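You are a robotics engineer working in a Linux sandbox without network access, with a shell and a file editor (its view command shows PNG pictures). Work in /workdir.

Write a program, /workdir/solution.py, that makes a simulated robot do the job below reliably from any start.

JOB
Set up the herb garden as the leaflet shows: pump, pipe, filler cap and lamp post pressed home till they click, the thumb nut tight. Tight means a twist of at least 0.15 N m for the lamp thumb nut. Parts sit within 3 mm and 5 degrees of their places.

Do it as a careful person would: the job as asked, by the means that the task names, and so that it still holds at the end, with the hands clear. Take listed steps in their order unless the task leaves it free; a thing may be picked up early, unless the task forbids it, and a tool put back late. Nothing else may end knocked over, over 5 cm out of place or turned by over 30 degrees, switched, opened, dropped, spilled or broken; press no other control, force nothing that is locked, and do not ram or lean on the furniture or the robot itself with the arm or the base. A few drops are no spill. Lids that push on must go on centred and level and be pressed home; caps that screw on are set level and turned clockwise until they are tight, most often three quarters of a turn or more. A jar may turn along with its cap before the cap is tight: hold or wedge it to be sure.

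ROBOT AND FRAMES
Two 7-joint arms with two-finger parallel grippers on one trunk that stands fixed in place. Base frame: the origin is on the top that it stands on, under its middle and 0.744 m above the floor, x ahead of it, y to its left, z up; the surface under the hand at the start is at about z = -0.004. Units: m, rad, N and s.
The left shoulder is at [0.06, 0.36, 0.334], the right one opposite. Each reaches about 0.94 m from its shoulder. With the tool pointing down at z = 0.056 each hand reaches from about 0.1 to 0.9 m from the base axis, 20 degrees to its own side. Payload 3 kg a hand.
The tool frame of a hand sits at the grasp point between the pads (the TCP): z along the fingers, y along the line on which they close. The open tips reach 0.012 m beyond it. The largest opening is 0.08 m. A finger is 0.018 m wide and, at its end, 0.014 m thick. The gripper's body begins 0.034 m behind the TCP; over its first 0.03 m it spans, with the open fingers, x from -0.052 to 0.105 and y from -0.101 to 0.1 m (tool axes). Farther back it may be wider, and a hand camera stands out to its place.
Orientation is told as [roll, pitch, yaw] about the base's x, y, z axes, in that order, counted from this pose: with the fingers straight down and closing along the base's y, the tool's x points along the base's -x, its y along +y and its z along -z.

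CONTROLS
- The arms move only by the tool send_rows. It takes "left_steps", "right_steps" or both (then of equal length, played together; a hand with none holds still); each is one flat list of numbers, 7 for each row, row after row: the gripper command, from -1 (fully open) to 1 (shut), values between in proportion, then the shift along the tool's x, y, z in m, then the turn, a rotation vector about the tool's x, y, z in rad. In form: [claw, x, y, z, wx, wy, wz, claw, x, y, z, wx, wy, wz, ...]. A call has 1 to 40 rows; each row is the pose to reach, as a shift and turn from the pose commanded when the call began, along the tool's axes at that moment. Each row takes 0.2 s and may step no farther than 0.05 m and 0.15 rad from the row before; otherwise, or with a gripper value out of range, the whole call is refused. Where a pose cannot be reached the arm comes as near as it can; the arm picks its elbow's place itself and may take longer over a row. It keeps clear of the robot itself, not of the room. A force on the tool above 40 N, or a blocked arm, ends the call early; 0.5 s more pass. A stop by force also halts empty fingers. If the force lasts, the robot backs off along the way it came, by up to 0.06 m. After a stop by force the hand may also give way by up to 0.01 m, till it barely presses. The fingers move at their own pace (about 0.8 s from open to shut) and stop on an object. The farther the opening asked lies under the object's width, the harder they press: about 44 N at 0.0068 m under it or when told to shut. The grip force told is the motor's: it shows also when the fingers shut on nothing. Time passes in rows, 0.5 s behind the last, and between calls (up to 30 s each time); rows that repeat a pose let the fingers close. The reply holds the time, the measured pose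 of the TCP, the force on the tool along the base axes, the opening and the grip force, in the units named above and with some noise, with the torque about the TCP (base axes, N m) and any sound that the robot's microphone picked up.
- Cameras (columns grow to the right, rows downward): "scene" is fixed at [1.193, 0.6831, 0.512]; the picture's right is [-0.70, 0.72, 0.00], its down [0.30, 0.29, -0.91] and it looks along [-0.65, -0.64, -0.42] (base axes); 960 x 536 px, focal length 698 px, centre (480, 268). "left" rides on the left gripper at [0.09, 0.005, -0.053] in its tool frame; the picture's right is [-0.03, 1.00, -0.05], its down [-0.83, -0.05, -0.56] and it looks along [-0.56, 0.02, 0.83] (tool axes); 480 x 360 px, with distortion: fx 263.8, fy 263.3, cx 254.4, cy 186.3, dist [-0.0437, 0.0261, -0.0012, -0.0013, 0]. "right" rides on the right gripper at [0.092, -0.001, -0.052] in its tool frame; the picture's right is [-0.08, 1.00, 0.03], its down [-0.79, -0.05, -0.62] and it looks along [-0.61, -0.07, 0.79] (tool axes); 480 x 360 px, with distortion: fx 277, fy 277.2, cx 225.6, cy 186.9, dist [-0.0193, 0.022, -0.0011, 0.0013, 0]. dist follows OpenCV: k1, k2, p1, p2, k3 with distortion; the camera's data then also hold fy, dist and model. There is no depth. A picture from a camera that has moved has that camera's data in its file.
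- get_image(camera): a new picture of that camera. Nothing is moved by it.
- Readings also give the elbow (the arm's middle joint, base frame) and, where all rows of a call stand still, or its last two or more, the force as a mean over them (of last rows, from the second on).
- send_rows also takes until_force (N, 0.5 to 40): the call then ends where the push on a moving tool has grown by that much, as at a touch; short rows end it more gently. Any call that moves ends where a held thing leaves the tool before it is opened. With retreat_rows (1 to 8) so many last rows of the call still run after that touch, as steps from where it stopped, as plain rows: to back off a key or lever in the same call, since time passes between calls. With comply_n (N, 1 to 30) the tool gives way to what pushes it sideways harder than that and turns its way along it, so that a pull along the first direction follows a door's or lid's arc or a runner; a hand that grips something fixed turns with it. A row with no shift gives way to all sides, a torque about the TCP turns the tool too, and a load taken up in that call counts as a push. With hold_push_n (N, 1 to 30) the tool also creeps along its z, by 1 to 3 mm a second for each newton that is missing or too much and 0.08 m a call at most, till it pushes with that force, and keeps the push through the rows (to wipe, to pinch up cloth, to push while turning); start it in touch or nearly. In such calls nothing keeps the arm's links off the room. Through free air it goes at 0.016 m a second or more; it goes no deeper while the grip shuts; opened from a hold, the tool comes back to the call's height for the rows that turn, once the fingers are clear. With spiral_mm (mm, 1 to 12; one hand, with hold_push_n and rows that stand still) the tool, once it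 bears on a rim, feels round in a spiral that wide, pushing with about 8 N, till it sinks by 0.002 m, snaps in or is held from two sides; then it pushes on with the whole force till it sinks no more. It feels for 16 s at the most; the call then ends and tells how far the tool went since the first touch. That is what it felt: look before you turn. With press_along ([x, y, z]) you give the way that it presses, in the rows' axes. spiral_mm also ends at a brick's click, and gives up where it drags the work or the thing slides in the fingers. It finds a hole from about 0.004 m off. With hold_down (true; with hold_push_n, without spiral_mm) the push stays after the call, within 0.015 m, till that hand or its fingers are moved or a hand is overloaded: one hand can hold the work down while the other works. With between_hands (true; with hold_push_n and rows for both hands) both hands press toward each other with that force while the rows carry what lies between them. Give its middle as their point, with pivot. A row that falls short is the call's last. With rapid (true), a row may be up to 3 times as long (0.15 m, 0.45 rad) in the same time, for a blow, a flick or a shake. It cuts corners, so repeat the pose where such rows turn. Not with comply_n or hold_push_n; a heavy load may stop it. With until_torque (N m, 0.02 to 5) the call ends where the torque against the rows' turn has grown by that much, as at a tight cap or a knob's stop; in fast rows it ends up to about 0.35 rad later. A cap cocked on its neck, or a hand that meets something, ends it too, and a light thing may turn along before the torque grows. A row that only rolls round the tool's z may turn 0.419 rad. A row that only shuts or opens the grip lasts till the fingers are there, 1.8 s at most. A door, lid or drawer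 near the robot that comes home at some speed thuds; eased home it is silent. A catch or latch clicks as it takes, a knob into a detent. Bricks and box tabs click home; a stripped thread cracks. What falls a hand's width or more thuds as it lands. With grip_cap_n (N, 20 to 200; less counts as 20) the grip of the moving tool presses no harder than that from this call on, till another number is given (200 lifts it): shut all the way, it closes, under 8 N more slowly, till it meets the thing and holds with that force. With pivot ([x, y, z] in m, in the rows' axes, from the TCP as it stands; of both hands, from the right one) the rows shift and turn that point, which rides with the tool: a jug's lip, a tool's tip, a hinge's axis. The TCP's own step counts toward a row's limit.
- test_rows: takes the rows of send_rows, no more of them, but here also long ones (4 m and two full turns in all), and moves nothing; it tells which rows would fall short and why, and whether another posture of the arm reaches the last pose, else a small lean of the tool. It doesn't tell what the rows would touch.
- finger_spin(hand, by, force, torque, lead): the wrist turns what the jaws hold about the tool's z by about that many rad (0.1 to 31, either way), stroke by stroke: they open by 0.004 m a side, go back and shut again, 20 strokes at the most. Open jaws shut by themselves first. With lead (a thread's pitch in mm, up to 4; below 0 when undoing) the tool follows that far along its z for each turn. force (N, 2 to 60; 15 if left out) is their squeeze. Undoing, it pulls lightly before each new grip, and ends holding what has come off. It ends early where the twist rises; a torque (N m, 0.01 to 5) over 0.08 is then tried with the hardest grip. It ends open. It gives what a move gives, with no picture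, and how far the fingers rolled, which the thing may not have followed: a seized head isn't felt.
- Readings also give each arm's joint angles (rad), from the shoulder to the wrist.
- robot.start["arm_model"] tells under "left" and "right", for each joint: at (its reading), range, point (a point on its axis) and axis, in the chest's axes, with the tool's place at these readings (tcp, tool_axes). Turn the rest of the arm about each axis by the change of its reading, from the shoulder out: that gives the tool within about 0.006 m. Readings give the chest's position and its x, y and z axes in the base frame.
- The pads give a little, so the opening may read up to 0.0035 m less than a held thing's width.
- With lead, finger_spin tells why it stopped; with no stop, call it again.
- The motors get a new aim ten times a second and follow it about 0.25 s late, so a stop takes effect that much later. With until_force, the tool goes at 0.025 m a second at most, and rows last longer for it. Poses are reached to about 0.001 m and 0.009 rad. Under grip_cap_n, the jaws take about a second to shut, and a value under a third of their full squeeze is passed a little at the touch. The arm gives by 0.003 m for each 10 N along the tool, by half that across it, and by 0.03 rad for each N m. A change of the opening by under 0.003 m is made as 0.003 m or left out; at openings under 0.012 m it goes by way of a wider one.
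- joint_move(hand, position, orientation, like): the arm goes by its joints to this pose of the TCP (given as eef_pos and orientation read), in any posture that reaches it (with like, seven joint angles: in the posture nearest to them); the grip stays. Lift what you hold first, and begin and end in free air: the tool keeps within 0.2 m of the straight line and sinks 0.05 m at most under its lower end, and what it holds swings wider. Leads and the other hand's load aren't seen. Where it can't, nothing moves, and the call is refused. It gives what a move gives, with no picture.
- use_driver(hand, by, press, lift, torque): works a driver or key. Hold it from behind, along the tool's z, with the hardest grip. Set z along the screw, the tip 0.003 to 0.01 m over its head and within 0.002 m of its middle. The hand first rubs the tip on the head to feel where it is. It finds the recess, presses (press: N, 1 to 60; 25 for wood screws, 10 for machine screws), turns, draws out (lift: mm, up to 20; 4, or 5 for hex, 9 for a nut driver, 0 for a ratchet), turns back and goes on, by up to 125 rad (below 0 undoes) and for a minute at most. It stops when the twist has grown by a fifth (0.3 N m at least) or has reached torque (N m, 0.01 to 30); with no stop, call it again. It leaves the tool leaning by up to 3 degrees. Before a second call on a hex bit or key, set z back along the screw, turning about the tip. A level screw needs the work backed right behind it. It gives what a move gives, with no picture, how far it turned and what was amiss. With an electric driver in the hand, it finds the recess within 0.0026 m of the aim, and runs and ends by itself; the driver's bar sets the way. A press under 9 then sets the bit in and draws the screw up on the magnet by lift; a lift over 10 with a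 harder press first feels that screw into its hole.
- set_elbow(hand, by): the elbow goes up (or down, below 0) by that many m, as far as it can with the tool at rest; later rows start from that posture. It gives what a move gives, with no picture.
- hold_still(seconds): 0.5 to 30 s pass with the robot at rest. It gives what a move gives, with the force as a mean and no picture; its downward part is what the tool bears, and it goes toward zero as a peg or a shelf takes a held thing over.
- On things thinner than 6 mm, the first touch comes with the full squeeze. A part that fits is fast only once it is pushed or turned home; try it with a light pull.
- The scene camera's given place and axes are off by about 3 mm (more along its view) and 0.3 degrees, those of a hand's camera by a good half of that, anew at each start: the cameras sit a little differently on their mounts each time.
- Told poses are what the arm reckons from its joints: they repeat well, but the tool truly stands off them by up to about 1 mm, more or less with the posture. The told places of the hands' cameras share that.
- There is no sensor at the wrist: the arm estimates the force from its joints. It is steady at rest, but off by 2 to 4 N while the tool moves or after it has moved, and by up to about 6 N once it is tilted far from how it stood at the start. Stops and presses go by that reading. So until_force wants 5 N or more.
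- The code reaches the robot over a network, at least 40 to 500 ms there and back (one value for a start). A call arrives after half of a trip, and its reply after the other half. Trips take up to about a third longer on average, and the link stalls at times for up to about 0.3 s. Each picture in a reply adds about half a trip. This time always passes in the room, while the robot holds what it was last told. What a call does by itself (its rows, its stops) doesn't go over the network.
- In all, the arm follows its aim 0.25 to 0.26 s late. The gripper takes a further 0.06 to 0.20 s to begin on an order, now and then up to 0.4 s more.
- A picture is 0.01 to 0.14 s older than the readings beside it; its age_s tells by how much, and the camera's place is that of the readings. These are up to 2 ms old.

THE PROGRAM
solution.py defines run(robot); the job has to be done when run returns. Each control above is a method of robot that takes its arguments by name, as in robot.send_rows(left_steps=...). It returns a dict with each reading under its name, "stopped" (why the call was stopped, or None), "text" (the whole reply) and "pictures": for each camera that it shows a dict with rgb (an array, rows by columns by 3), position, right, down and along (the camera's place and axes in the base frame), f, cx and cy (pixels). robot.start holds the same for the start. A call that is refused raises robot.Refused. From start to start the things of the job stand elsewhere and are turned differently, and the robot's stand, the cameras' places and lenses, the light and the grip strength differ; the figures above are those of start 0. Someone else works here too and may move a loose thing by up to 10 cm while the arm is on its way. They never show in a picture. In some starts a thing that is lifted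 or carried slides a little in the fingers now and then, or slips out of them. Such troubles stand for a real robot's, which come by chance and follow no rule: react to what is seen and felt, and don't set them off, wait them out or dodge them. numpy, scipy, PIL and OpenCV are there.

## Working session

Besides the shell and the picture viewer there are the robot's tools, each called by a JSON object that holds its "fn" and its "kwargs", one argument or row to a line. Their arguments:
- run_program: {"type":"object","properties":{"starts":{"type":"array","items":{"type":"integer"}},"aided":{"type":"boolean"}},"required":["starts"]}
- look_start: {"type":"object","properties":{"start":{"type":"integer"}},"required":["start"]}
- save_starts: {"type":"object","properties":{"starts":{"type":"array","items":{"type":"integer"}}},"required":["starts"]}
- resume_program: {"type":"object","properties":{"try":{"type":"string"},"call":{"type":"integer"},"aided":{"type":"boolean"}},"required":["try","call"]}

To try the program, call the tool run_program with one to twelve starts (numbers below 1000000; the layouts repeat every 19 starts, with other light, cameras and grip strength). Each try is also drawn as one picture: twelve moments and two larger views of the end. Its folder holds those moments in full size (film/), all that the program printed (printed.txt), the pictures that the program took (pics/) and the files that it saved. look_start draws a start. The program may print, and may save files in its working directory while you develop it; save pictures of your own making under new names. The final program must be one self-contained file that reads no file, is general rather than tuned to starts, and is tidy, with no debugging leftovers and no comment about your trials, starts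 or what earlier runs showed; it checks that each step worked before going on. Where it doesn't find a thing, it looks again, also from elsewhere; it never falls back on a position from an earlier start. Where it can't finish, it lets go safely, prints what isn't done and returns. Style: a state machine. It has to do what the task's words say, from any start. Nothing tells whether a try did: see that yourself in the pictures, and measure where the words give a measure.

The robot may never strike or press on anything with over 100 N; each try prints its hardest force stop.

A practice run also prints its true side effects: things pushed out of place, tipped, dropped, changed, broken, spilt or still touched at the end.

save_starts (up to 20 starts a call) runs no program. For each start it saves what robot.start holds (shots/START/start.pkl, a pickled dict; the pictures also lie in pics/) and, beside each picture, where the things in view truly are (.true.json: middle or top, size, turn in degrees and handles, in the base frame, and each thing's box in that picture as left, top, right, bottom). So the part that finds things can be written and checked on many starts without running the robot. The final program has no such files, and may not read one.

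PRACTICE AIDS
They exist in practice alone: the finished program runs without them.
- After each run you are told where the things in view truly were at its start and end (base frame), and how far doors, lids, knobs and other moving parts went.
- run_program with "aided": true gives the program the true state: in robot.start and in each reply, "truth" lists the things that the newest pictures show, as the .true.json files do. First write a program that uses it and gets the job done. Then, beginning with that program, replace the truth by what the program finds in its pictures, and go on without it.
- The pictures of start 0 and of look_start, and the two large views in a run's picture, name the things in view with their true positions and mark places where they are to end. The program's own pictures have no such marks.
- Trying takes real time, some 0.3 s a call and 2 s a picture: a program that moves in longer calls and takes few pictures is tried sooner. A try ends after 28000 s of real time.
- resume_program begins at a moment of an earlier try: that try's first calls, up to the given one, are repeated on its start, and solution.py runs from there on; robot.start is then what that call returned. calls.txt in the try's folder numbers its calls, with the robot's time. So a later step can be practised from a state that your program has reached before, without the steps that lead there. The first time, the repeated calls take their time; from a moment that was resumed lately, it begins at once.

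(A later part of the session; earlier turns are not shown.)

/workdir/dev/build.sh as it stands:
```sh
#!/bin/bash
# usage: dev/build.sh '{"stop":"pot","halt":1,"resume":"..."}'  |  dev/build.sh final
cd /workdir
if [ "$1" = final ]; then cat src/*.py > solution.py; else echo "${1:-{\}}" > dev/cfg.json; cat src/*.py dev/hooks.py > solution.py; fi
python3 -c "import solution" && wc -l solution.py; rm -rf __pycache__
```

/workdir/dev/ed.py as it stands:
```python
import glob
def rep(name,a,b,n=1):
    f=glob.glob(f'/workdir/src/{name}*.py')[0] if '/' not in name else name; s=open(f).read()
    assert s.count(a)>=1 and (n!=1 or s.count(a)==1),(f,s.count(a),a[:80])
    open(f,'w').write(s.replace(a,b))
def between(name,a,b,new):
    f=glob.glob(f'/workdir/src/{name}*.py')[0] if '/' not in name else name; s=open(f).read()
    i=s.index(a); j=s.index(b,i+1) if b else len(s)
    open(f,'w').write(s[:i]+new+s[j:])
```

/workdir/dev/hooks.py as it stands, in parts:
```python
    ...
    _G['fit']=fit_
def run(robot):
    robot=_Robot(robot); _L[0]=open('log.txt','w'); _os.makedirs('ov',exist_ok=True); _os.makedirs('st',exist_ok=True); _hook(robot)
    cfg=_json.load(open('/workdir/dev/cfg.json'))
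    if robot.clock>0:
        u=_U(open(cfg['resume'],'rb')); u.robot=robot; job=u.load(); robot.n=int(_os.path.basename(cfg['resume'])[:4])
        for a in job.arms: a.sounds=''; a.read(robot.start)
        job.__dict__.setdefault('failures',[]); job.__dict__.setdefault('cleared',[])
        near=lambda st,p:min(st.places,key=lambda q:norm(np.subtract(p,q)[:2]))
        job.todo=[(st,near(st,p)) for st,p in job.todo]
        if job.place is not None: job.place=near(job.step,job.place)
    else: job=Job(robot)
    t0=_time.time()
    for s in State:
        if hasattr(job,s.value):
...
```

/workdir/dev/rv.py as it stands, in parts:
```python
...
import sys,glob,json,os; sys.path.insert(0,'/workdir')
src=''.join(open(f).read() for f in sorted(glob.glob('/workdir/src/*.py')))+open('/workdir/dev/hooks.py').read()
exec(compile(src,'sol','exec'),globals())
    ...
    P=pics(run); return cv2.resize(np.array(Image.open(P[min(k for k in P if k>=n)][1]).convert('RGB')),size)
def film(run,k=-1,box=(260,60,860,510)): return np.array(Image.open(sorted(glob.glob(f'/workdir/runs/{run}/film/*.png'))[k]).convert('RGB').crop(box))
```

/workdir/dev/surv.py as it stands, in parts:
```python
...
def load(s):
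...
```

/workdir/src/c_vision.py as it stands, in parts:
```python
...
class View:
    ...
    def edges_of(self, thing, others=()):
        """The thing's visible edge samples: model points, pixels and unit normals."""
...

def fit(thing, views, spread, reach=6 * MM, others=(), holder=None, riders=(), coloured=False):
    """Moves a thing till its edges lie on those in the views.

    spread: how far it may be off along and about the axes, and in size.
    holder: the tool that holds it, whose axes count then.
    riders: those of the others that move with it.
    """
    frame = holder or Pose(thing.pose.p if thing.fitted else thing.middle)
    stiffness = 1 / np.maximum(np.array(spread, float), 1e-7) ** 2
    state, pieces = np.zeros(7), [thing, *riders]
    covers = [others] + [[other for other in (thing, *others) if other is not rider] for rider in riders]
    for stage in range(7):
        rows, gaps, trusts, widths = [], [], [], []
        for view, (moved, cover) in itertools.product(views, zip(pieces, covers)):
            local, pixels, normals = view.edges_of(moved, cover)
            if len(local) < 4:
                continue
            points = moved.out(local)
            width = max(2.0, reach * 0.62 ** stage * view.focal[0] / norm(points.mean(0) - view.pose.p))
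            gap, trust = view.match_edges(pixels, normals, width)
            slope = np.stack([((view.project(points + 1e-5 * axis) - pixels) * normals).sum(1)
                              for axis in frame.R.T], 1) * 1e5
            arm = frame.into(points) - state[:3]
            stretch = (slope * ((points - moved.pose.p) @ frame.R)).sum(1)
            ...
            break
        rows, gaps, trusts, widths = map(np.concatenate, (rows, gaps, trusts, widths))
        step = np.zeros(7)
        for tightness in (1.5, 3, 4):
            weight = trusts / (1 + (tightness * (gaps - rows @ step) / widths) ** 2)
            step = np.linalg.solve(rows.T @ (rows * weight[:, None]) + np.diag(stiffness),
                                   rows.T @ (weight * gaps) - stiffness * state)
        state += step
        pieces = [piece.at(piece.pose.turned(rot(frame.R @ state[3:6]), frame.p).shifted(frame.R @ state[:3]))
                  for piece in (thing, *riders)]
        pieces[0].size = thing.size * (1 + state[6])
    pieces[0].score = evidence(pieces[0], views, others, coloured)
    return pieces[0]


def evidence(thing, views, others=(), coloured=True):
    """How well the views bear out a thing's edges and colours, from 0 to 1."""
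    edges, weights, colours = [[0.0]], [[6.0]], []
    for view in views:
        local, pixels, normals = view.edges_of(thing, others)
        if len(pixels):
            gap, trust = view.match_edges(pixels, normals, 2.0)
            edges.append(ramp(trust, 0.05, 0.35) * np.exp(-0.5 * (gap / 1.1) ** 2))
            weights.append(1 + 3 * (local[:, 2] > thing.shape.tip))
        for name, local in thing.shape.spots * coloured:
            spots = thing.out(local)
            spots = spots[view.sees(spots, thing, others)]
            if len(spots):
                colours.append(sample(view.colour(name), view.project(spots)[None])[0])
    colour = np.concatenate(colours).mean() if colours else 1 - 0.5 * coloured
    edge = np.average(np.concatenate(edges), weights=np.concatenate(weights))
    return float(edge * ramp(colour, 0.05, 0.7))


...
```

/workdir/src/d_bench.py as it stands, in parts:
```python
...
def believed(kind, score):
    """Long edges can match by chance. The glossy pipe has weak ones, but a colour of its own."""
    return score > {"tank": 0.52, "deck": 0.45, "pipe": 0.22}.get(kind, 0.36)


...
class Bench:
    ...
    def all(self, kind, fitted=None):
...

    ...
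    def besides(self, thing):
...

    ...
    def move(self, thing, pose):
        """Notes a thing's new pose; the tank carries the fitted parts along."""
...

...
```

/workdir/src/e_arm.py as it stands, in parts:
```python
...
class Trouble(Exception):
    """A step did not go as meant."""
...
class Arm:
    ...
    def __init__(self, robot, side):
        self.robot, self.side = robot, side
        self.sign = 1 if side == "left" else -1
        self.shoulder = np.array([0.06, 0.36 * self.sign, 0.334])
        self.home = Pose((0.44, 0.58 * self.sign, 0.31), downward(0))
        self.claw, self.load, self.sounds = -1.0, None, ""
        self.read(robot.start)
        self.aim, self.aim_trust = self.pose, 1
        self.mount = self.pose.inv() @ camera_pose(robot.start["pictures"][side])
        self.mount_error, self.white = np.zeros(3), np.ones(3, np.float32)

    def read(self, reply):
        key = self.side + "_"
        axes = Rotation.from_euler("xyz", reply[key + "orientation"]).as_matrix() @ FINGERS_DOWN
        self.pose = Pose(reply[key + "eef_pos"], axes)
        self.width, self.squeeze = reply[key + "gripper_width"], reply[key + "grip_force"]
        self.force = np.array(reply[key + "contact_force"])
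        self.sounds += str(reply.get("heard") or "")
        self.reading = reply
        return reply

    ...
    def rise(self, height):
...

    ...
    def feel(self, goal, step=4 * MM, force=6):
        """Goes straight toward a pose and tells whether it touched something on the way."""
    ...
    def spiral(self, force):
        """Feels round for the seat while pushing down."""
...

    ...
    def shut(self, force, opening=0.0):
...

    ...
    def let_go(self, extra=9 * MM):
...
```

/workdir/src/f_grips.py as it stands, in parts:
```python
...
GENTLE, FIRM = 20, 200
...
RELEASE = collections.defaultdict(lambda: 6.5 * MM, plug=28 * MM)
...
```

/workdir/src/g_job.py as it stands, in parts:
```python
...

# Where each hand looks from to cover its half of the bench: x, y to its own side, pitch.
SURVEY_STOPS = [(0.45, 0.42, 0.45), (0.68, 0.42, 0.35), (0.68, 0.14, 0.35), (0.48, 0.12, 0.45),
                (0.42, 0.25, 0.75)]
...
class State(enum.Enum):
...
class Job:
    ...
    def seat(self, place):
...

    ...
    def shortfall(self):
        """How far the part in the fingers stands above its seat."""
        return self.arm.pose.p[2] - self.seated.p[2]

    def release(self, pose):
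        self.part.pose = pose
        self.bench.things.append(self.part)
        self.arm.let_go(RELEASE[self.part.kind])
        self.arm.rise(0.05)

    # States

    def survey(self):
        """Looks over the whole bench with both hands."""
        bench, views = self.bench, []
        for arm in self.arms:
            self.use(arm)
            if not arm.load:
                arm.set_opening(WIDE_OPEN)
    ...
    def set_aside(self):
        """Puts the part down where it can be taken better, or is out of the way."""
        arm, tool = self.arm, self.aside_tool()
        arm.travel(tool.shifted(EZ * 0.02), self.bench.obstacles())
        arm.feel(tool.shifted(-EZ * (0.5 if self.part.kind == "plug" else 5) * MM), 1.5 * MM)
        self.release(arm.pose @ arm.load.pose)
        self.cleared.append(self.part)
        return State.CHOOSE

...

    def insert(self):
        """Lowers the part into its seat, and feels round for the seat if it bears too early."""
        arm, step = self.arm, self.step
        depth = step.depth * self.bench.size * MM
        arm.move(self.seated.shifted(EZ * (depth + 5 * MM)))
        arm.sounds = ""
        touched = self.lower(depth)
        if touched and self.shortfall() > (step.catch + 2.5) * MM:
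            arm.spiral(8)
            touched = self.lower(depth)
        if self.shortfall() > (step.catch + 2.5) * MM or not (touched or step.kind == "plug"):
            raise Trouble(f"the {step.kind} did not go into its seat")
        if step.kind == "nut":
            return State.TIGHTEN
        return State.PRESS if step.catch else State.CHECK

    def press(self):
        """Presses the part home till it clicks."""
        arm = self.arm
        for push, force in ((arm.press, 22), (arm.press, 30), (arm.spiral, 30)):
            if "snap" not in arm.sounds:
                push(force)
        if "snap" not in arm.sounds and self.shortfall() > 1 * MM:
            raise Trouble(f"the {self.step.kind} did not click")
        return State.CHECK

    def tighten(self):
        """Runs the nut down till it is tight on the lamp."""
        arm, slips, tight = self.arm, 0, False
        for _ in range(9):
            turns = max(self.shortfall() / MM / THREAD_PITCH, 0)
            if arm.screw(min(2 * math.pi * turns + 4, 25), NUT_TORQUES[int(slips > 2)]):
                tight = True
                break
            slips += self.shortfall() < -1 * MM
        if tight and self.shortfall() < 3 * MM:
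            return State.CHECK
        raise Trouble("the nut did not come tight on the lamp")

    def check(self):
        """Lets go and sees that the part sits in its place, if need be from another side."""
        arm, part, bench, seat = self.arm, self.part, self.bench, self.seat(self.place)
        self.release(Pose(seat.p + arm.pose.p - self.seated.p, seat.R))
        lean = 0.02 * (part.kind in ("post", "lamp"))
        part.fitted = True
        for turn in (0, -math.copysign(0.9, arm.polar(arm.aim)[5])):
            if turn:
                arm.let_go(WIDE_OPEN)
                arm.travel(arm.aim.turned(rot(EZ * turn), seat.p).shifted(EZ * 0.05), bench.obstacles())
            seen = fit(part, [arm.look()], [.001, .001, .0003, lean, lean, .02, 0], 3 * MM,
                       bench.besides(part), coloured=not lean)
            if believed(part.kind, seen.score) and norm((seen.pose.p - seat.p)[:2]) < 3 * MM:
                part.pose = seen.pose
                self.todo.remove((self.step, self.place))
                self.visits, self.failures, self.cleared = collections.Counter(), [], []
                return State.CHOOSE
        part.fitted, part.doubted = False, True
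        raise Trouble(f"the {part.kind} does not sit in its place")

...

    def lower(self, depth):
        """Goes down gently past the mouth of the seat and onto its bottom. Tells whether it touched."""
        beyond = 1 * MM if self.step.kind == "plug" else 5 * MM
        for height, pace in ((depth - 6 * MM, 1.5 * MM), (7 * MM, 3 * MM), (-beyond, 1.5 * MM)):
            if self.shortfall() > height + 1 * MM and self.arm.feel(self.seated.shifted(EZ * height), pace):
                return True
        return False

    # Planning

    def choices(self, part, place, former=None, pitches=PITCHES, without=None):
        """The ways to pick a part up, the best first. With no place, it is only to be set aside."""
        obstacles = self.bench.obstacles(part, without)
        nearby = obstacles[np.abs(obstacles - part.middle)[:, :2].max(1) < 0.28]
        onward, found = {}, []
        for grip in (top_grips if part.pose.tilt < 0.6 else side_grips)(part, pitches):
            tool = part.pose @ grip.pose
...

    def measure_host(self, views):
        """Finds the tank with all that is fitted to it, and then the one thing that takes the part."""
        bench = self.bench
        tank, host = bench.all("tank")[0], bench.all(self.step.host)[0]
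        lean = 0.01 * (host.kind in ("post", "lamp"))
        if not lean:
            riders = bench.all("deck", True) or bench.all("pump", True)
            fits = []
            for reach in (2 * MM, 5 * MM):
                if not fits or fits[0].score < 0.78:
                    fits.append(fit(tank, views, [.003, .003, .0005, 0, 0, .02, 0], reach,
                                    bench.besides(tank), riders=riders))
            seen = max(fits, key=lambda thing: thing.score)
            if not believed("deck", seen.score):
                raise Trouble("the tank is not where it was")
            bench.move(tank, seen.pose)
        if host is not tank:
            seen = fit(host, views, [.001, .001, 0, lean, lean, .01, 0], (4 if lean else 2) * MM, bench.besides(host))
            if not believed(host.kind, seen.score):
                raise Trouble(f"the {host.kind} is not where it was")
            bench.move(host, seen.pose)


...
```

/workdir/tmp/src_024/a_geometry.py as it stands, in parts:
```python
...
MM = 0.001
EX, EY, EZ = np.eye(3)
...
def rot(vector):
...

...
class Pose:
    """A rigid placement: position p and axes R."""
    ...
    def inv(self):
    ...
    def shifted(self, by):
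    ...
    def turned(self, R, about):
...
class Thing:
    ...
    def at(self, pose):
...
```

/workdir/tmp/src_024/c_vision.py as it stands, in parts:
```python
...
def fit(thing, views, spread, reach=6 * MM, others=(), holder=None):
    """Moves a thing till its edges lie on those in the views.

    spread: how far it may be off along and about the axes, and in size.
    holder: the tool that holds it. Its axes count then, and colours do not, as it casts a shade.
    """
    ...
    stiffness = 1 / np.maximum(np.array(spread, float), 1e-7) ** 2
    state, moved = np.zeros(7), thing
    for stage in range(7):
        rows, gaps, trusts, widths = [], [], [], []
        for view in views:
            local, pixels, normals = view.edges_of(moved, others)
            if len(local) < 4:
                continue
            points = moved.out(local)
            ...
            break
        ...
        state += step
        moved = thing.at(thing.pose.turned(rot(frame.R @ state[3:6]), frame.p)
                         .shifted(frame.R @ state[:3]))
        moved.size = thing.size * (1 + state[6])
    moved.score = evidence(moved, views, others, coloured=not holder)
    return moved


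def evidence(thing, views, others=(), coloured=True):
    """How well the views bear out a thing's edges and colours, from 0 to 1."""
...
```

```bash
cd /workdir && cat > tmp/p.py <<'E'
import sys; sys.path.insert(0,'/workdir/dev')
from ed import *
rep('c','holder=None, riders=(), coloured=False):','holder=None, coloured=False):')
rep('c','    riders: those of the others that move with it.\n','')
rep('c','''    state, pieces = np.zeros(7), [thing, *riders]
    covers = [others] + [[other for other in (thing, *others) if other is not rider] for rider in riders]
    for stage in range(7):
        rows, gaps, trusts, widths = [], [], [], []
        for view, (moved, cover) in itertools.product(views, zip(pieces, covers)):
            local, pixels, normals = view.edges_of(moved, cover)
''','''    state, moved = np.zeros(7), thing
    for stage in range(7):
        rows, gaps, trusts, widths = [], [], [], []
        for view in views:
            local, pixels, normals = view.edges_of(moved, others)
''')
between('c','        pieces = [piece.at(','def evidence(','''        moved = thing.at(thing.pose.turned(rot(frame.R @ state[3:6]), frame.p)
                         .shifted(frame.R @ state[:3]))
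        moved.size = thing.size * (1 + state[6])
    moved.score = evidence(moved, views, others, coloured)
    return moved


''')
between('g','    def measure_host(','def run(','''    def measure_host(self, views):
        """Finds the garden as a whole by its plainest piece, and then the thing that takes the part."""
        bench = self.bench
        tank, host = bench.all("tank")[0], bench.all(self.step.host)[0]
        plainest = (bench.all("deck", True) or [tank])[0]
        lean = 0.01 * (host.kind in ("post", "lamp"))
        if not lean:
            seen = self.locate(plainest, views, [.003, .003, .0005, 0, 0, .02, 0], (2 * MM, 5 * MM))
            bench.move(tank, seen @ plainest.pose.inv() @ tank.pose)
        if host is not plainest:
            reaches = (2 * MM, 5 * MM) if lean else (2 * MM,)
            host.pose = self.locate(host, views, [.001, .001, 0, lean, lean, .01, 0], reaches)

    def locate(self, thing, views, spread, reaches):
        seen = max((fit(thing, views, spread, reach, self.bench.besides(thing)) for reach in reaches),
                   key=lambda seen: seen.score)
        if not believed(thing.kind, seen.score):
            raise Trouble(f"the {thing.kind} is not where it was")
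        return seen.pose


''')
rep('d','{"tank": 0.52, "deck": 0.45, "pipe": 0.22}','{"tank": 0.48, "deck": 0.45, "pipe": 0.22}')
between('g','    def insert(','    def tighten(','''    def insert(self):
        """Lowers the part into its seat. If it bears too early, tries again and then feels round."""
        arm, step = self.arm, self.step
        depth, caught = step.depth * self.bench.size * MM, (step.catch + 2.5) * MM
        arm.move(self.seated.shifted(EZ * (depth + 5 * MM)))
        arm.clicks = -(step.kind in CLICKING)
        for force in (6, 8, 11):
            if self.shortfall() > caught:
                self.lower(depth, force)
        if self.shortfall() > caught:
            arm.spiral(8)
            self.seated = self.seated.shifted((arm.pose.p - self.seated.p) * (0.4, 0.4, 0))
            arm.move(self.seated.shifted(EZ * self.shortfall()))
            self.lower(depth, 8)
        if self.shortfall() > caught:
            raise Trouble(f"the {step.kind} did not go into its seat")
        if step.kind == "nut":
            return State.TIGHTEN
        return State.PRESS if arm.clicks < 0 else State.CHECK

    def press(self):
        """Presses the part home till it clicks."""
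        arm, before = self.arm, self.arm.snaps
        for push, force in ((arm.press, 22), (arm.press, 30), (arm.spiral, 30)):
            if arm.snaps == before:
                push(force)
        if arm.snaps == before and self.shortfall() > 1 * MM:
            raise Trouble(f"the {self.step.kind} did not click")
        return State.CHECK

''')
rep('g','''        self.release(Pose(seat.p + arm.pose.p - self.seated.p, seat.R))
''','''        load = arm.load
        arm.let_go(RELEASE[part.kind])
        if arm.clicks < 0 and load and self.visits[State.PRESS] < 3:
            arm.shut(FIRM)
            arm.load = load
            return State.PRESS
        self.leave(seat)
''')
rep('g','''        self.release(arm.pose @ arm.load.pose)
''','''        pose = arm.pose @ arm.load.pose
        arm.let_go(RELEASE[self.part.kind])
        self.leave(pose)
''')
between('g','    def release(','    # States','''    def leave(self, pose):
        self.part.pose = pose
        self.bench.things.append(self.part)
        self.arm.rise(0.05)

''')
between('g','    def lower(','    # Planning','''    def lower(self, depth, force):
        """Goes down gently past the mouth of the seat and onto its bottom, or to a touch before that."""
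        beyond = 1 * MM if self.step.kind == "plug" else 5 * MM
        for height, pace in ((depth - 6 * MM, 1.5 * MM), (7 * MM, 3 * MM), (-beyond, 1.5 * MM)):
            if self.shortfall() > height + 1 * MM and self.arm.feel(self.seated.shifted(EZ * height), pace, force):
                return

''')
rep('g','''                part.pose = seen.pose
''','''                part.pose = seen.pose if lean else seat
''')
rep('g','\n# Where each hand looks','CLICKING = ("pump", "pipe", "cap", "post")\n\n# Where each hand looks')
rep('e','''        self.claw, self.load, self.sounds = -1.0, None, ""
''','''        self.claw, self.load = -1.0, None
        self.snaps, self.clicks = 0, 0  # catches heard to take, and those less the ones heard to pop
''')
rep('e','''        self.sounds += str(reply.get("heard") or "")
''','''        heard = str(reply.get("heard"))
        self.snaps += heard.count("snap")
        self.clicks += heard.count("snap") - heard.count("pop")
''')
rep('/workdir/dev/hooks.py',"a.sounds=''; a.read","a.__dict__.setdefault('snaps',0); a.__dict__.setdefault('clicks',0); a.read")
rep('/workdir/dev/hooks.py',"a.read(robot.start)","a.read({**robot.start,'heard':None})")
rep('/workdir/dev/rv.py',"box=(260,60,860,510)","box=None")
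E
python3 tmp/p.py; dev/build.sh '{"halt":4}'; grep -h -o 'heard: [a-z, ]*' runs/02*/log.txt | sed 's/ stopped.*//' | sort | uniq -c
```

```text
1902 solution.py
     34 heard: snap
      3 heard: snap, pop
      1 heard: thud
      1 heard: thud, thud
```

{"fn": "run_program", "kwargs": {
  "starts": [62,25,26,27,28,30,31,32],
  "aided": true
}}

```text
start 62: the program ran to its end; ended at 751 s after 410 calls; force stops 0; side effects: hg dome2 is still touched; picture: runs/028_start62/film.png
truly, at the start (base frame, m): herb garden tank middle [0.414, -0.008, 0.033], turned 125.0 degrees; planting deck middle [0.55, -0.378, 0.011], turned 8.0 degrees; net pot middle [0.415, -0.293, 0.022], turned -42.0 degrees; seed plug middle [0.567, -0.207, 0.027]; sprouting dome middle [0.645, -0.269, 0.016], turned -6.0 degrees; net pot middle [0.612, -0.034, 0.022], turned -2.0 degrees; seed plug middle [0.603, 0.251, 0.027]; sprouting dome middle [0.557, -0.272, 0.016], turned -80.0 degrees; net pot middle [0.484, -0.28, 0.022], turned 122.0 degrees; seed plug middle [0.476, -0.195, 0.027]; sprouting dome middle [0.609, 0.038, 0.016], turned 3.0 degrees; net pot middle [0.61, 0.123, 0.022], turned 70.0 degrees; seed plug middle [0.244, -0.273, 0.023]; sprouting dome middle [0.619, -0.094, 0.016], turned 95.0 degrees; water gauge middle [0.612, -0.177, 0.034], turned 160.0 degrees; grow lamp middle [0.379, 0.346, 0.008], turned -166.0 degrees
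truly, at the end (base frame, m): herb garden tank middle [0.414, -0.008, 0.033], turned 125.0 degrees; planting deck middle [0.426, 0.0, 0.077], turned 125.0 degrees; net pot middle [0.499, -0.064, 0.055], turned 68.0 degrees; seed plug middle [0.462, -0.013, 0.064]; sprouting dome middle [0.645, -0.269, 0.016], turned -6.0 degrees; net pot middle [0.426, 0.039, 0.055], turned -27.0 degrees; seed plug middle [0.39, 0.09, 0.064]; sprouting dome middle [0.499, -0.064, 0.091], turned -60.0 degrees; net pot middle [0.462, -0.014, 0.055], turned 112.0 degrees; seed plug middle [0.426, 0.039, 0.064]; sprouting dome middle [0.375, 0.077, 0.214], turned 16.0 degrees; net pot middle [0.39, 0.09, 0.055], turned 135.0 degrees; seed plug middle [0.499, -0.064, 0.064]; sprouting dome middle [0.619, -0.094, 0.016], turned 95.0 degrees; water gauge middle [0.612, -0.177, 0.034], turned 160.0 degrees; grow lamp middle [0.379, 0.346, 0.008], turned -166.0 degrees
carry: the deck is not where it was
carry: the deck is not where it was
carry: the deck is not where it was
carry: the deck is not where it was

start 25: the program ran to its end; ended at 810 s after 445 calls; force stops 0; side effects: hg dome1 is still touched; picture: runs/028_start25/film.png
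truly, at the start (base frame, m): herb garden tank middle [0.386, -0.034, 0.028], turned 85.0 degrees; planting deck middle [0.417, -0.412, 0.008], turned -14.0 degrees; net pot middle [0.599, 0.038, 0.018], turned 150.0 degrees; seed plug middle [0.591, 0.195, 0.022]; sprouting dome middle [0.554, -0.185, 0.012], turned 83.0 degrees; net pot middle [0.389, -0.305, 0.018], turned -79.0 degrees; seed plug middle [0.449, -0.267, 0.023]; sprouting dome middle [0.577, -0.1, 0.012], turned -162.0 degrees; net pot middle [0.311, -0.284, 0.018], turned 135.0 degrees; seed plug middle [0.388, -0.238, 0.023]; sprouting dome middle [0.589, -0.021, 0.012], turned 61.0 degrees; net pot middle [0.484, -0.305, 0.018], turned -59.0 degrees; seed plug middle [0.228, -0.254, 0.018]; sprouting dome middle [0.54, -0.344, 0.012], turned 164.0 degrees; water gauge middle [0.586, -0.271, 0.029], turned -22.0 degrees; grow lamp middle [0.509, 0.289, 0.004], turned 177.0 degrees
truly, at the end (base frame, m): herb garden tank middle [0.386, -0.034, 0.028], turned 85.0 degrees; planting deck middle [0.401, -0.035, 0.069], turned 85.0 degrees; net pot middle [0.429, 0.053, 0.049], turned 176.0 degrees; seed plug middle [0.429, 0.053, 0.058]; sprouting dome middle [0.421, -0.067, 0.082], turned 33.0 degrees; net pot middle [0.42, -0.067, 0.049], turned 5.0 degrees; seed plug middle [0.416, -0.125, 0.058]; sprouting dome middle [0.431, -0.006, 0.202], turned -96.0 degrees; net pot middle [0.424, -0.009, 0.049], turned -32.0 degrees; seed plug middle [0.425, -0.009, 0.058]; sprouting dome middle [0.589, -0.021, 0.012], turned 61.0 degrees; net pot middle [0.416, -0.125, 0.049], turned -18.0 degrees; seed plug middle [0.42, -0.068, 0.057]; sprouting dome middle [0.416, -0.125, 0.082], turned -155.0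 degrees; water gauge middle [0.586, -0.271, 0.029], turned -22.0 degrees; grow lamp middle [0.509, 0.289, 0.004], turned 177.0 degrees
carry: the deck is not where it was
carry: the deck is not where it was
carry: the deck is not where it was
carry: the deck is not where it was

start 26: the program ran to its end; ended at 698 s after 419 calls; force stops 0; side effects: hg dome2 is still touched; picture: runs/028_start26/film.png
truly, at the start (base frame, m): herb garden tank middle [0.548, -0.105, 0.028], turned -96.0 degrees; planting deck middle [0.573, -0.509, 0.008], turned -17.0 degrees; net pot middle [0.691, -0.227, 0.018], turned 163.0 degrees; seed plug middle [0.693, -0.372, 0.022]; sprouting dome middle [0.711, -0.024, 0.012], turned -143.0 degrees; net pot middle [0.484, -0.37, 0.018], turned 11.0 degrees; seed plug middle [0.644, -0.355, 0.022]; sprouting dome middle [0.628, -0.416, 0.012], turned 113.0 degrees; net pot middle [0.688, -0.09, 0.018], turned -176.0 degrees; seed plug middle [0.56, -0.309, 0.022]; sprouting dome middle [0.554, -0.364, 0.012], turned 89.0 degrees; net pot middle [0.713, -0.447, 0.018], turned 158.0 degrees; seed plug middle [0.4, -0.294, 0.019]; sprouting dome middle [0.697, -0.155, 0.012], turned -40.0 degrees; water gauge middle [0.735, 0.065, 0.029], turned -144.0 degrees; grow lamp middle [0.608, 0.233, 0.005], turned 178.0 degrees
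truly, at the end (base frame, m): herb garden tank middle [0.548, -0.105, 0.028], turned -96.0 degrees; planting deck middle [0.533, -0.104, 0.069], turned -96.0 degrees; net pot middle [0.514, -0.072, 0.049], turned 72.0 degrees; seed plug middle [0.503, -0.19, 0.057]; sprouting dome middle [0.711, -0.024, 0.012], turned -143.0 degrees; net pot middle [0.508, -0.132, 0.049], turned -10.0 degrees; seed plug middle [0.508, -0.132, 0.058]; sprouting dome middle [0.628, -0.416, 0.012], turned 113.0 degrees; net pot middle [0.522, -0.015, 0.049], turned 133.0 degrees; seed plug middle [0.515, -0.072, 0.057]; sprouting dome middle [0.51, -0.13, 0.202], turned 114.0 degrees; net pot middle [0.503, -0.19, 0.049], turned -103.0 degrees; seed plug middle [0.522, -0.015, 0.057]; sprouting dome middle [0.697, -0.155, 0.012], turned -40.0 degrees; water gauge middle [0.736, 0.065, 0.029], turned -144.0 degrees; grow lamp middle [0.617, 0.203, 0.005], turned 178.0 degrees
insert: the pump did not go into its seat
carry: the deck is not where it was
carry: the deck is not where it was
carry: the deck is not where it was

start 27: the program ran to its end; ended at 675 s after 429 calls; force stops 0; side effects: hg dome0 is still touched; picture: runs/028_start27/film.png
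truly, at the start (base frame, m): herb garden tank middle [0.469, -0.134, 0.031], turned 89.0 degrees; planting deck middle [0.464, -0.508, 0.01], turned -13.0 degrees; net pot middle [0.525, -0.405, 0.021], turned 111.0 degrees; seed plug middle [0.612, -0.344, 0.025]; sprouting dome middle [0.649, -0.121, 0.015], turned 166.0 degrees; net pot middle [0.413, -0.387, 0.021], turned 56.0 degrees; seed plug middle [0.476, -0.357, 0.025]; sprouting dome middle [0.645, -0.255, 0.015], turned -59.0 degrees; net pot middle [0.584, -0.417, 0.021], turned 177.0 degrees; sprouting dome middle [0.638, -0.189, 0.015], turned -121.0 degrees; net pot middle [0.345, -0.385, 0.021], turned -1.0 degrees; seed plug middle [0.319, -0.223, 0.021]; sprouting dome middle [0.64, -0.054, 0.015], turned -76.0 degrees; water gauge middle [0.748, 0.106, 0.028], turned -55.0 degrees; grow lamp middle [0.535, 0.229, 0.007], turned 168.0 degrees; water pump middle [0.604, 0.16, 0.021], turned 142.0 degrees
truly, at the end (base frame, m): herb garden tank middle [0.469, -0.134, 0.031], turned 89.0 degrees; planting deck middle [0.484, -0.135, 0.075], turned 89.0 degrees; net pot middle [0.507, -0.167, 0.053], turned 94.0 degrees; seed plug middle [0.507, -0.167, 0.062]; sprouting dome middle [0.505, -0.167, 0.211], turned 136.0 degrees; net pot middle [0.507, -0.105, 0.053], turned 39.0 degrees; seed plug middle [0.505, -0.227, 0.062]; sprouting dome middle [0.505, -0.228, 0.088], turned -135.0 degrees; net pot middle [0.505, -0.228, 0.053], turned 177.0 degrees; seed plug middle [0.507, -0.105, 0.062]; sprouting dome middle [0.638, -0.189, 0.015], turned -121.0 degrees; net pot middle [0.508, -0.044, 0.053], turned 89.0 degrees; seed plug middle [0.508, -0.044, 0.063]; sprouting dome middle [0.64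, -0.054, 0.015], turned -76.0 degrees; water gauge middle [0.748, 0.106, 0.028], turned -55.0 degrees; grow lamp middle [0.535, 0.229, 0.007], turned 168.0 degrees
approach: the deck is gone
carry: the deck is not where it was
carry: the deck is not where it was
carry: the deck is not where it was

start 28: the program ran to its end; ended at 718 s after 423 calls; force stops 1, the hardest at 40 N; side effects: hg dome1 is still touched; picture: runs/028_start28/film.png
truly, at the start (base frame, m): herb garden tank middle [0.465, -0.022, 0.038], turned 93.0 degrees; planting deck middle [0.587, -0.422, 0.017], turned -5.0 degrees; net pot middle [0.57, -0.287, 0.027], turned 88.0 degrees; seed plug middle [0.693, -0.243, 0.032]; sprouting dome middle [0.699, -0.333, 0.021], turned 103.0 degrees; net pot middle [0.679, -0.049, 0.027], turned -78.0 degrees; seed plug middle [0.732, -0.258, 0.032]; sprouting dome middle [0.629, -0.312, 0.021], turned -10.0 degrees; net pot middle [0.654, 0.02, 0.027], turned -49.0 degrees; seed plug middle [0.624, -0.259, 0.032]; sprouting dome middle [0.472, -0.3, 0.021], turned -27.0 degrees; net pot middle [0.628, 0.111, 0.027], turned -54.0 degrees; seed plug middle [0.406, -0.192, 0.028]; sprouting dome middle [0.675, -0.117, 0.021], turned -168.0 degrees; water gauge middle [0.538, 0.229, 0.039], turned 174.0 degrees; grow lamp middle [0.499, 0.324, 0.013], turned -167.0 degrees
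truly, at the end (base frame, m): herb garden tank middle [0.465, -0.022, 0.038], turned 93.0 degrees; planting deck middle [0.481, -0.021, 0.081], turned 93.0 degrees; net pot middle [0.506, -0.112, 0.06], turned 95.0 degrees; seed plug middle [0.501, 0.01, 0.069]; sprouting dome middle [0.699, -0.333, 0.021], turned 103.0 degrees; net pot middle [0.504, -0.049, 0.06], turned -131.0 degrees; seed plug middle [0.505, -0.049, 0.068]; sprouting dome middle [0.513, -0.05, 0.219], turned 24.0 degrees; net pot middle [0.501, 0.01, 0.06], turned -110.0 degrees; seed plug middle [0.506, -0.112, 0.07]; sprouting dome middle [0.501, 0.009, 0.094], turned -9.0 degrees; net pot middle [0.498, 0.073, 0.06], turned -21.0 degrees; seed plug middle [0.498, 0.073, 0.069]; sprouting dome middle [0.675, -0.117, 0.021], turned -168.0 degrees; water gauge middle [0.537, 0.229, 0.039], turned 174.0 degrees; grow lamp middle [0.499, 0.324, 0.013], turned -167.0 degrees
insert: the dome did not go into its seat
carry: the deck is not where it was
carry: the deck is not where it was
carry: the deck is not where it was

start 30: the program ran to its end; ended at 670 s after 436 calls; force stops 0; side effects: hg dome3 is still touched; picture: runs/028_start30/film.png
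truly, at the start (base frame, m): herb garden tank middle [0.482, -0.021, 0.038], turned -86.0 degrees; planting deck middle [0.675, -0.367, 0.017], turned 13.0 degrees; net pot middle [0.73, -0.078, 0.027], turned 109.0 degrees; seed plug middle [0.706, -0.182, 0.032]; sprouting dome middle [0.539, -0.299, 0.021], turned 160.0 degrees; net pot middle [0.591, -0.246, 0.027], turned -69.0 degrees; seed plug middle [0.615, 0.271, 0.032]; sprouting dome middle [0.668, -0.246, 0.021], turned -36.0 degrees; net pot middle [0.678, 0.061, 0.027], turned -113.0 degrees; seed plug middle [0.604, -0.193, 0.032]; sprouting dome middle [0.712, -0.011, 0.021], turned 36.0 degrees; net pot middle [0.761, -0.25, 0.027], turned -91.0 degrees; seed plug middle [0.43, -0.216, 0.028]; sprouting dome middle [0.666, 0.127, 0.021], turned -79.0 degrees; water gauge middle [0.737, -0.157, 0.039], turned 43.0 degrees; grow lamp middle [0.47, 0.357, 0.013], turned -167.0 degrees
truly, at the end (base frame, m): herb garden tank middle [0.482, -0.021, 0.038], turned -86.0 degrees; planting deck middle [0.468, -0.021, 0.081], turned -86.0 degrees; net pot middle [0.444, 0.007, 0.06], turned -171.0 degrees; seed plug middle [0.445, 0.008, 0.069]; sprouting dome middle [0.452, -0.115, 0.094], turned -166.0 degrees; net pot middle [0.447, -0.052, 0.06], turned -94.0 degrees; seed plug middle [0.439, 0.07, 0.069]; sprouting dome middle [0.446, -0.052, 0.094], turned -18.0 degrees; net pot middle [0.439, 0.07, 0.06], turned -169.0 degrees; seed plug middle [0.447, -0.052, 0.07]; sprouting dome middle [0.712, -0.011, 0.021], turned 36.0 degrees; net pot middle [0.452, -0.115, 0.06], turned -10.0 degrees; seed plug middle [0.452, -0.115, 0.07]; sprouting dome middle [0.416, 0.081, 0.217], turned -65.0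 degrees; water gauge middle [0.737, -0.157, 0.039], turned 43.0 degrees; grow lamp middle [0.47, 0.357, 0.013], turned -167.0 degrees
carry: the deck is not where it was
carry: the deck is not where it was
carry: the deck is not where it was
carry: the deck is not where it was

start 31: the program ran to its end; ended at 553 s after 322 calls; force stops 0; side effects: hg pot1 is still touched; picture: runs/028_start31/film.png
truly, at the start (base frame, m): herb garden tank middle [0.446, -0.133, 0.034], turned 88.0 degrees; planting deck middle [0.532, -0.523, 0.012], turned -11.0 degrees; net pot middle [0.669, -0.233, 0.022], turned 77.0 degrees; seed plug middle [0.666, -0.369, 0.027]; sprouting dome middle [0.661, -0.027, 0.016], turned -51.0 degrees; net pot middle [0.659, -0.161, 0.022], turned 132.0 degrees; seed plug middle [0.607, -0.37, 0.027]; sprouting dome middle [0.594, -0.436, 0.016], turned -47.0 degrees; net pot middle [0.529, -0.416, 0.022], turned 126.0 degrees; seed plug middle [0.495, 0.123, 0.028]; sprouting dome middle [0.68, -0.097, 0.016], turned 69.0 degrees; net pot middle [0.673, -0.436, 0.022], turned 10.0 degrees; seed plug middle [0.335, -0.357, 0.023]; sprouting dome middle [0.353, -0.448, 0.012], turned 75.0 degrees; water gauge middle [0.543, -0.354, 0.035], turned -166.0 degrees; grow lamp middle [0.509, 0.24, 0.008], turned 173.0 degrees
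truly, at the end (base frame, m): herb garden tank middle [0.446, -0.134, 0.034], turned 88.0 degrees; planting deck middle [0.46, -0.134, 0.079], turned 88.0 degrees; net pot middle [0.483, -0.104, 0.057], turned 76.0 degrees; sprouting dome middle [0.661, -0.027, 0.016], turned -51.0 degrees; net pot middle [0.66, -0.161, 0.022], turned 120.0 degrees; net pot middle [0.481, -0.168, 0.057], turned 94.0 degrees; seed plug middle [0.494, 0.122, 0.028]; sprouting dome middle [0.68, -0.097, 0.016], turned 69.0 degrees; net pot middle [0.48, -0.232, 0.057], turned 8.0 degrees; seed plug middle [0.335, -0.357, 0.023]; sprouting dome middle [0.353, -0.448, 0.012], turned 75.0 degrees; grow lamp middle [0.509, 0.24, 0.008], turned 173.0 degrees; riser pipe middle [0.427, -0.19, 0.068], turned 163.0 degrees; filler cap middle [0.664, 0.225, 0.008], turned 179.0 degrees; lamp post middle [0.516, 0.065, 0.005], turned -97.0 degrees; lamp thumb nut middle [0.398, 0.184, 0.005], turned -32.0 degrees
grasp: the fingers did not close on the pot
grasp: the fingers did not close on the pot
grasp: the fingers did not close on the pot
grasp: the fingers did not close on the pot

start 32: the program ran to its end; ended at 704 s after 456 calls; force stops 0; side effects: hg dome3 is still touched; picture: runs/028_start32/film.png
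truly, at the start (base frame, m): herb garden tank middle [0.49, 0.034, 0.038], turned -78.0 degrees; planting deck middle [0.67, -0.324, 0.017], turned 11.0 degrees; net pot middle [0.59, 0.454, 0.027], turned 147.0 degrees; seed plug middle [0.68, 0.3, 0.032]; sprouting dome middle [0.794, -0.186, 0.021], turned -129.0 degrees; net pot middle [0.674, 0.027, 0.028], turned -153.0 degrees; seed plug middle [0.665, -0.17, 0.032]; sprouting dome middle [0.639, 0.17, 0.022], turned 141.0 degrees; net pot middle [0.62, -0.221, 0.027], turned 152.0 degrees; seed plug middle [0.617, -0.152, 0.032]; sprouting dome middle [0.708, -0.029, 0.022], turned 65.0 degrees; net pot middle [0.705, -0.204, 0.027], turned 24.0 degrees; seed plug middle [0.442, -0.168, 0.028]; sprouting dome middle [0.453, -0.336, 0.017], turned -161.0 degrees; water gauge middle [0.775, -0.132, 0.039], turned 29.0 degrees; grow lamp middle [0.462, 0.377, 0.013], turned -167.0 degrees
truly, at the end (base frame, m): herb garden tank middle [0.49, 0.034, 0.038], turned -78.0 degrees; planting deck middle [0.476, 0.032, 0.081], turned -78.0 degrees; net pot middle [0.435, 0.119, 0.06], turned 55.0 degrees; seed plug middle [0.435, 0.119, 0.07]; sprouting dome middle [0.794, -0.186, 0.021], turned -129.0 degrees; net pot middle [0.449, 0.058, 0.06], turned -97.0 degrees; seed plug middle [0.473, -0.065, 0.071]; sprouting dome middle [0.435, 0.12, 0.095], turned 123.0 degrees; net pot middle [0.473, -0.064, 0.06], turned 58.0 degrees; seed plug middle [0.449, 0.058, 0.069]; sprouting dome middle [0.449, 0.057, 0.095], turned 101.0 degrees; net pot middle [0.46, -0.004, 0.06], turned -25.0 degrees; seed plug middle [0.46, -0.004, 0.069]; sprouting dome middle [0.479, -0.101, 0.219], turned 176.0 degrees; water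 gauge middle [0.775, -0.132, 0.039], turned 29.0 degrees; grow lamp middle [0.462, 0.377, 0.013], turned -167.0 degrees
carry: the deck is not where it was
carry: the deck is not where it was
carry: the deck is not where it was
carry: the deck is not where it was
```

```bash
cd /workdir && wc -l src/*.py && ls runs | tail -20
```

```text
  267 src/a_geometry.py
  190 src/b_shapes.py
  276 src/c_vision.py
  182 src/d_bench.py
  275 src/e_arm.py
  100 src/f_grips.py
  519 src/g_job.py
 1809 total
024_start1
024_start2
024_start4
025_start19
025_start20
025_start23
025_start29
026_start29
027_start34
027_start38
027_start39
027_start43
028_start25
028_start26
028_start27
028_start28
028_start30
028_start31
028_start32
028_start62
```

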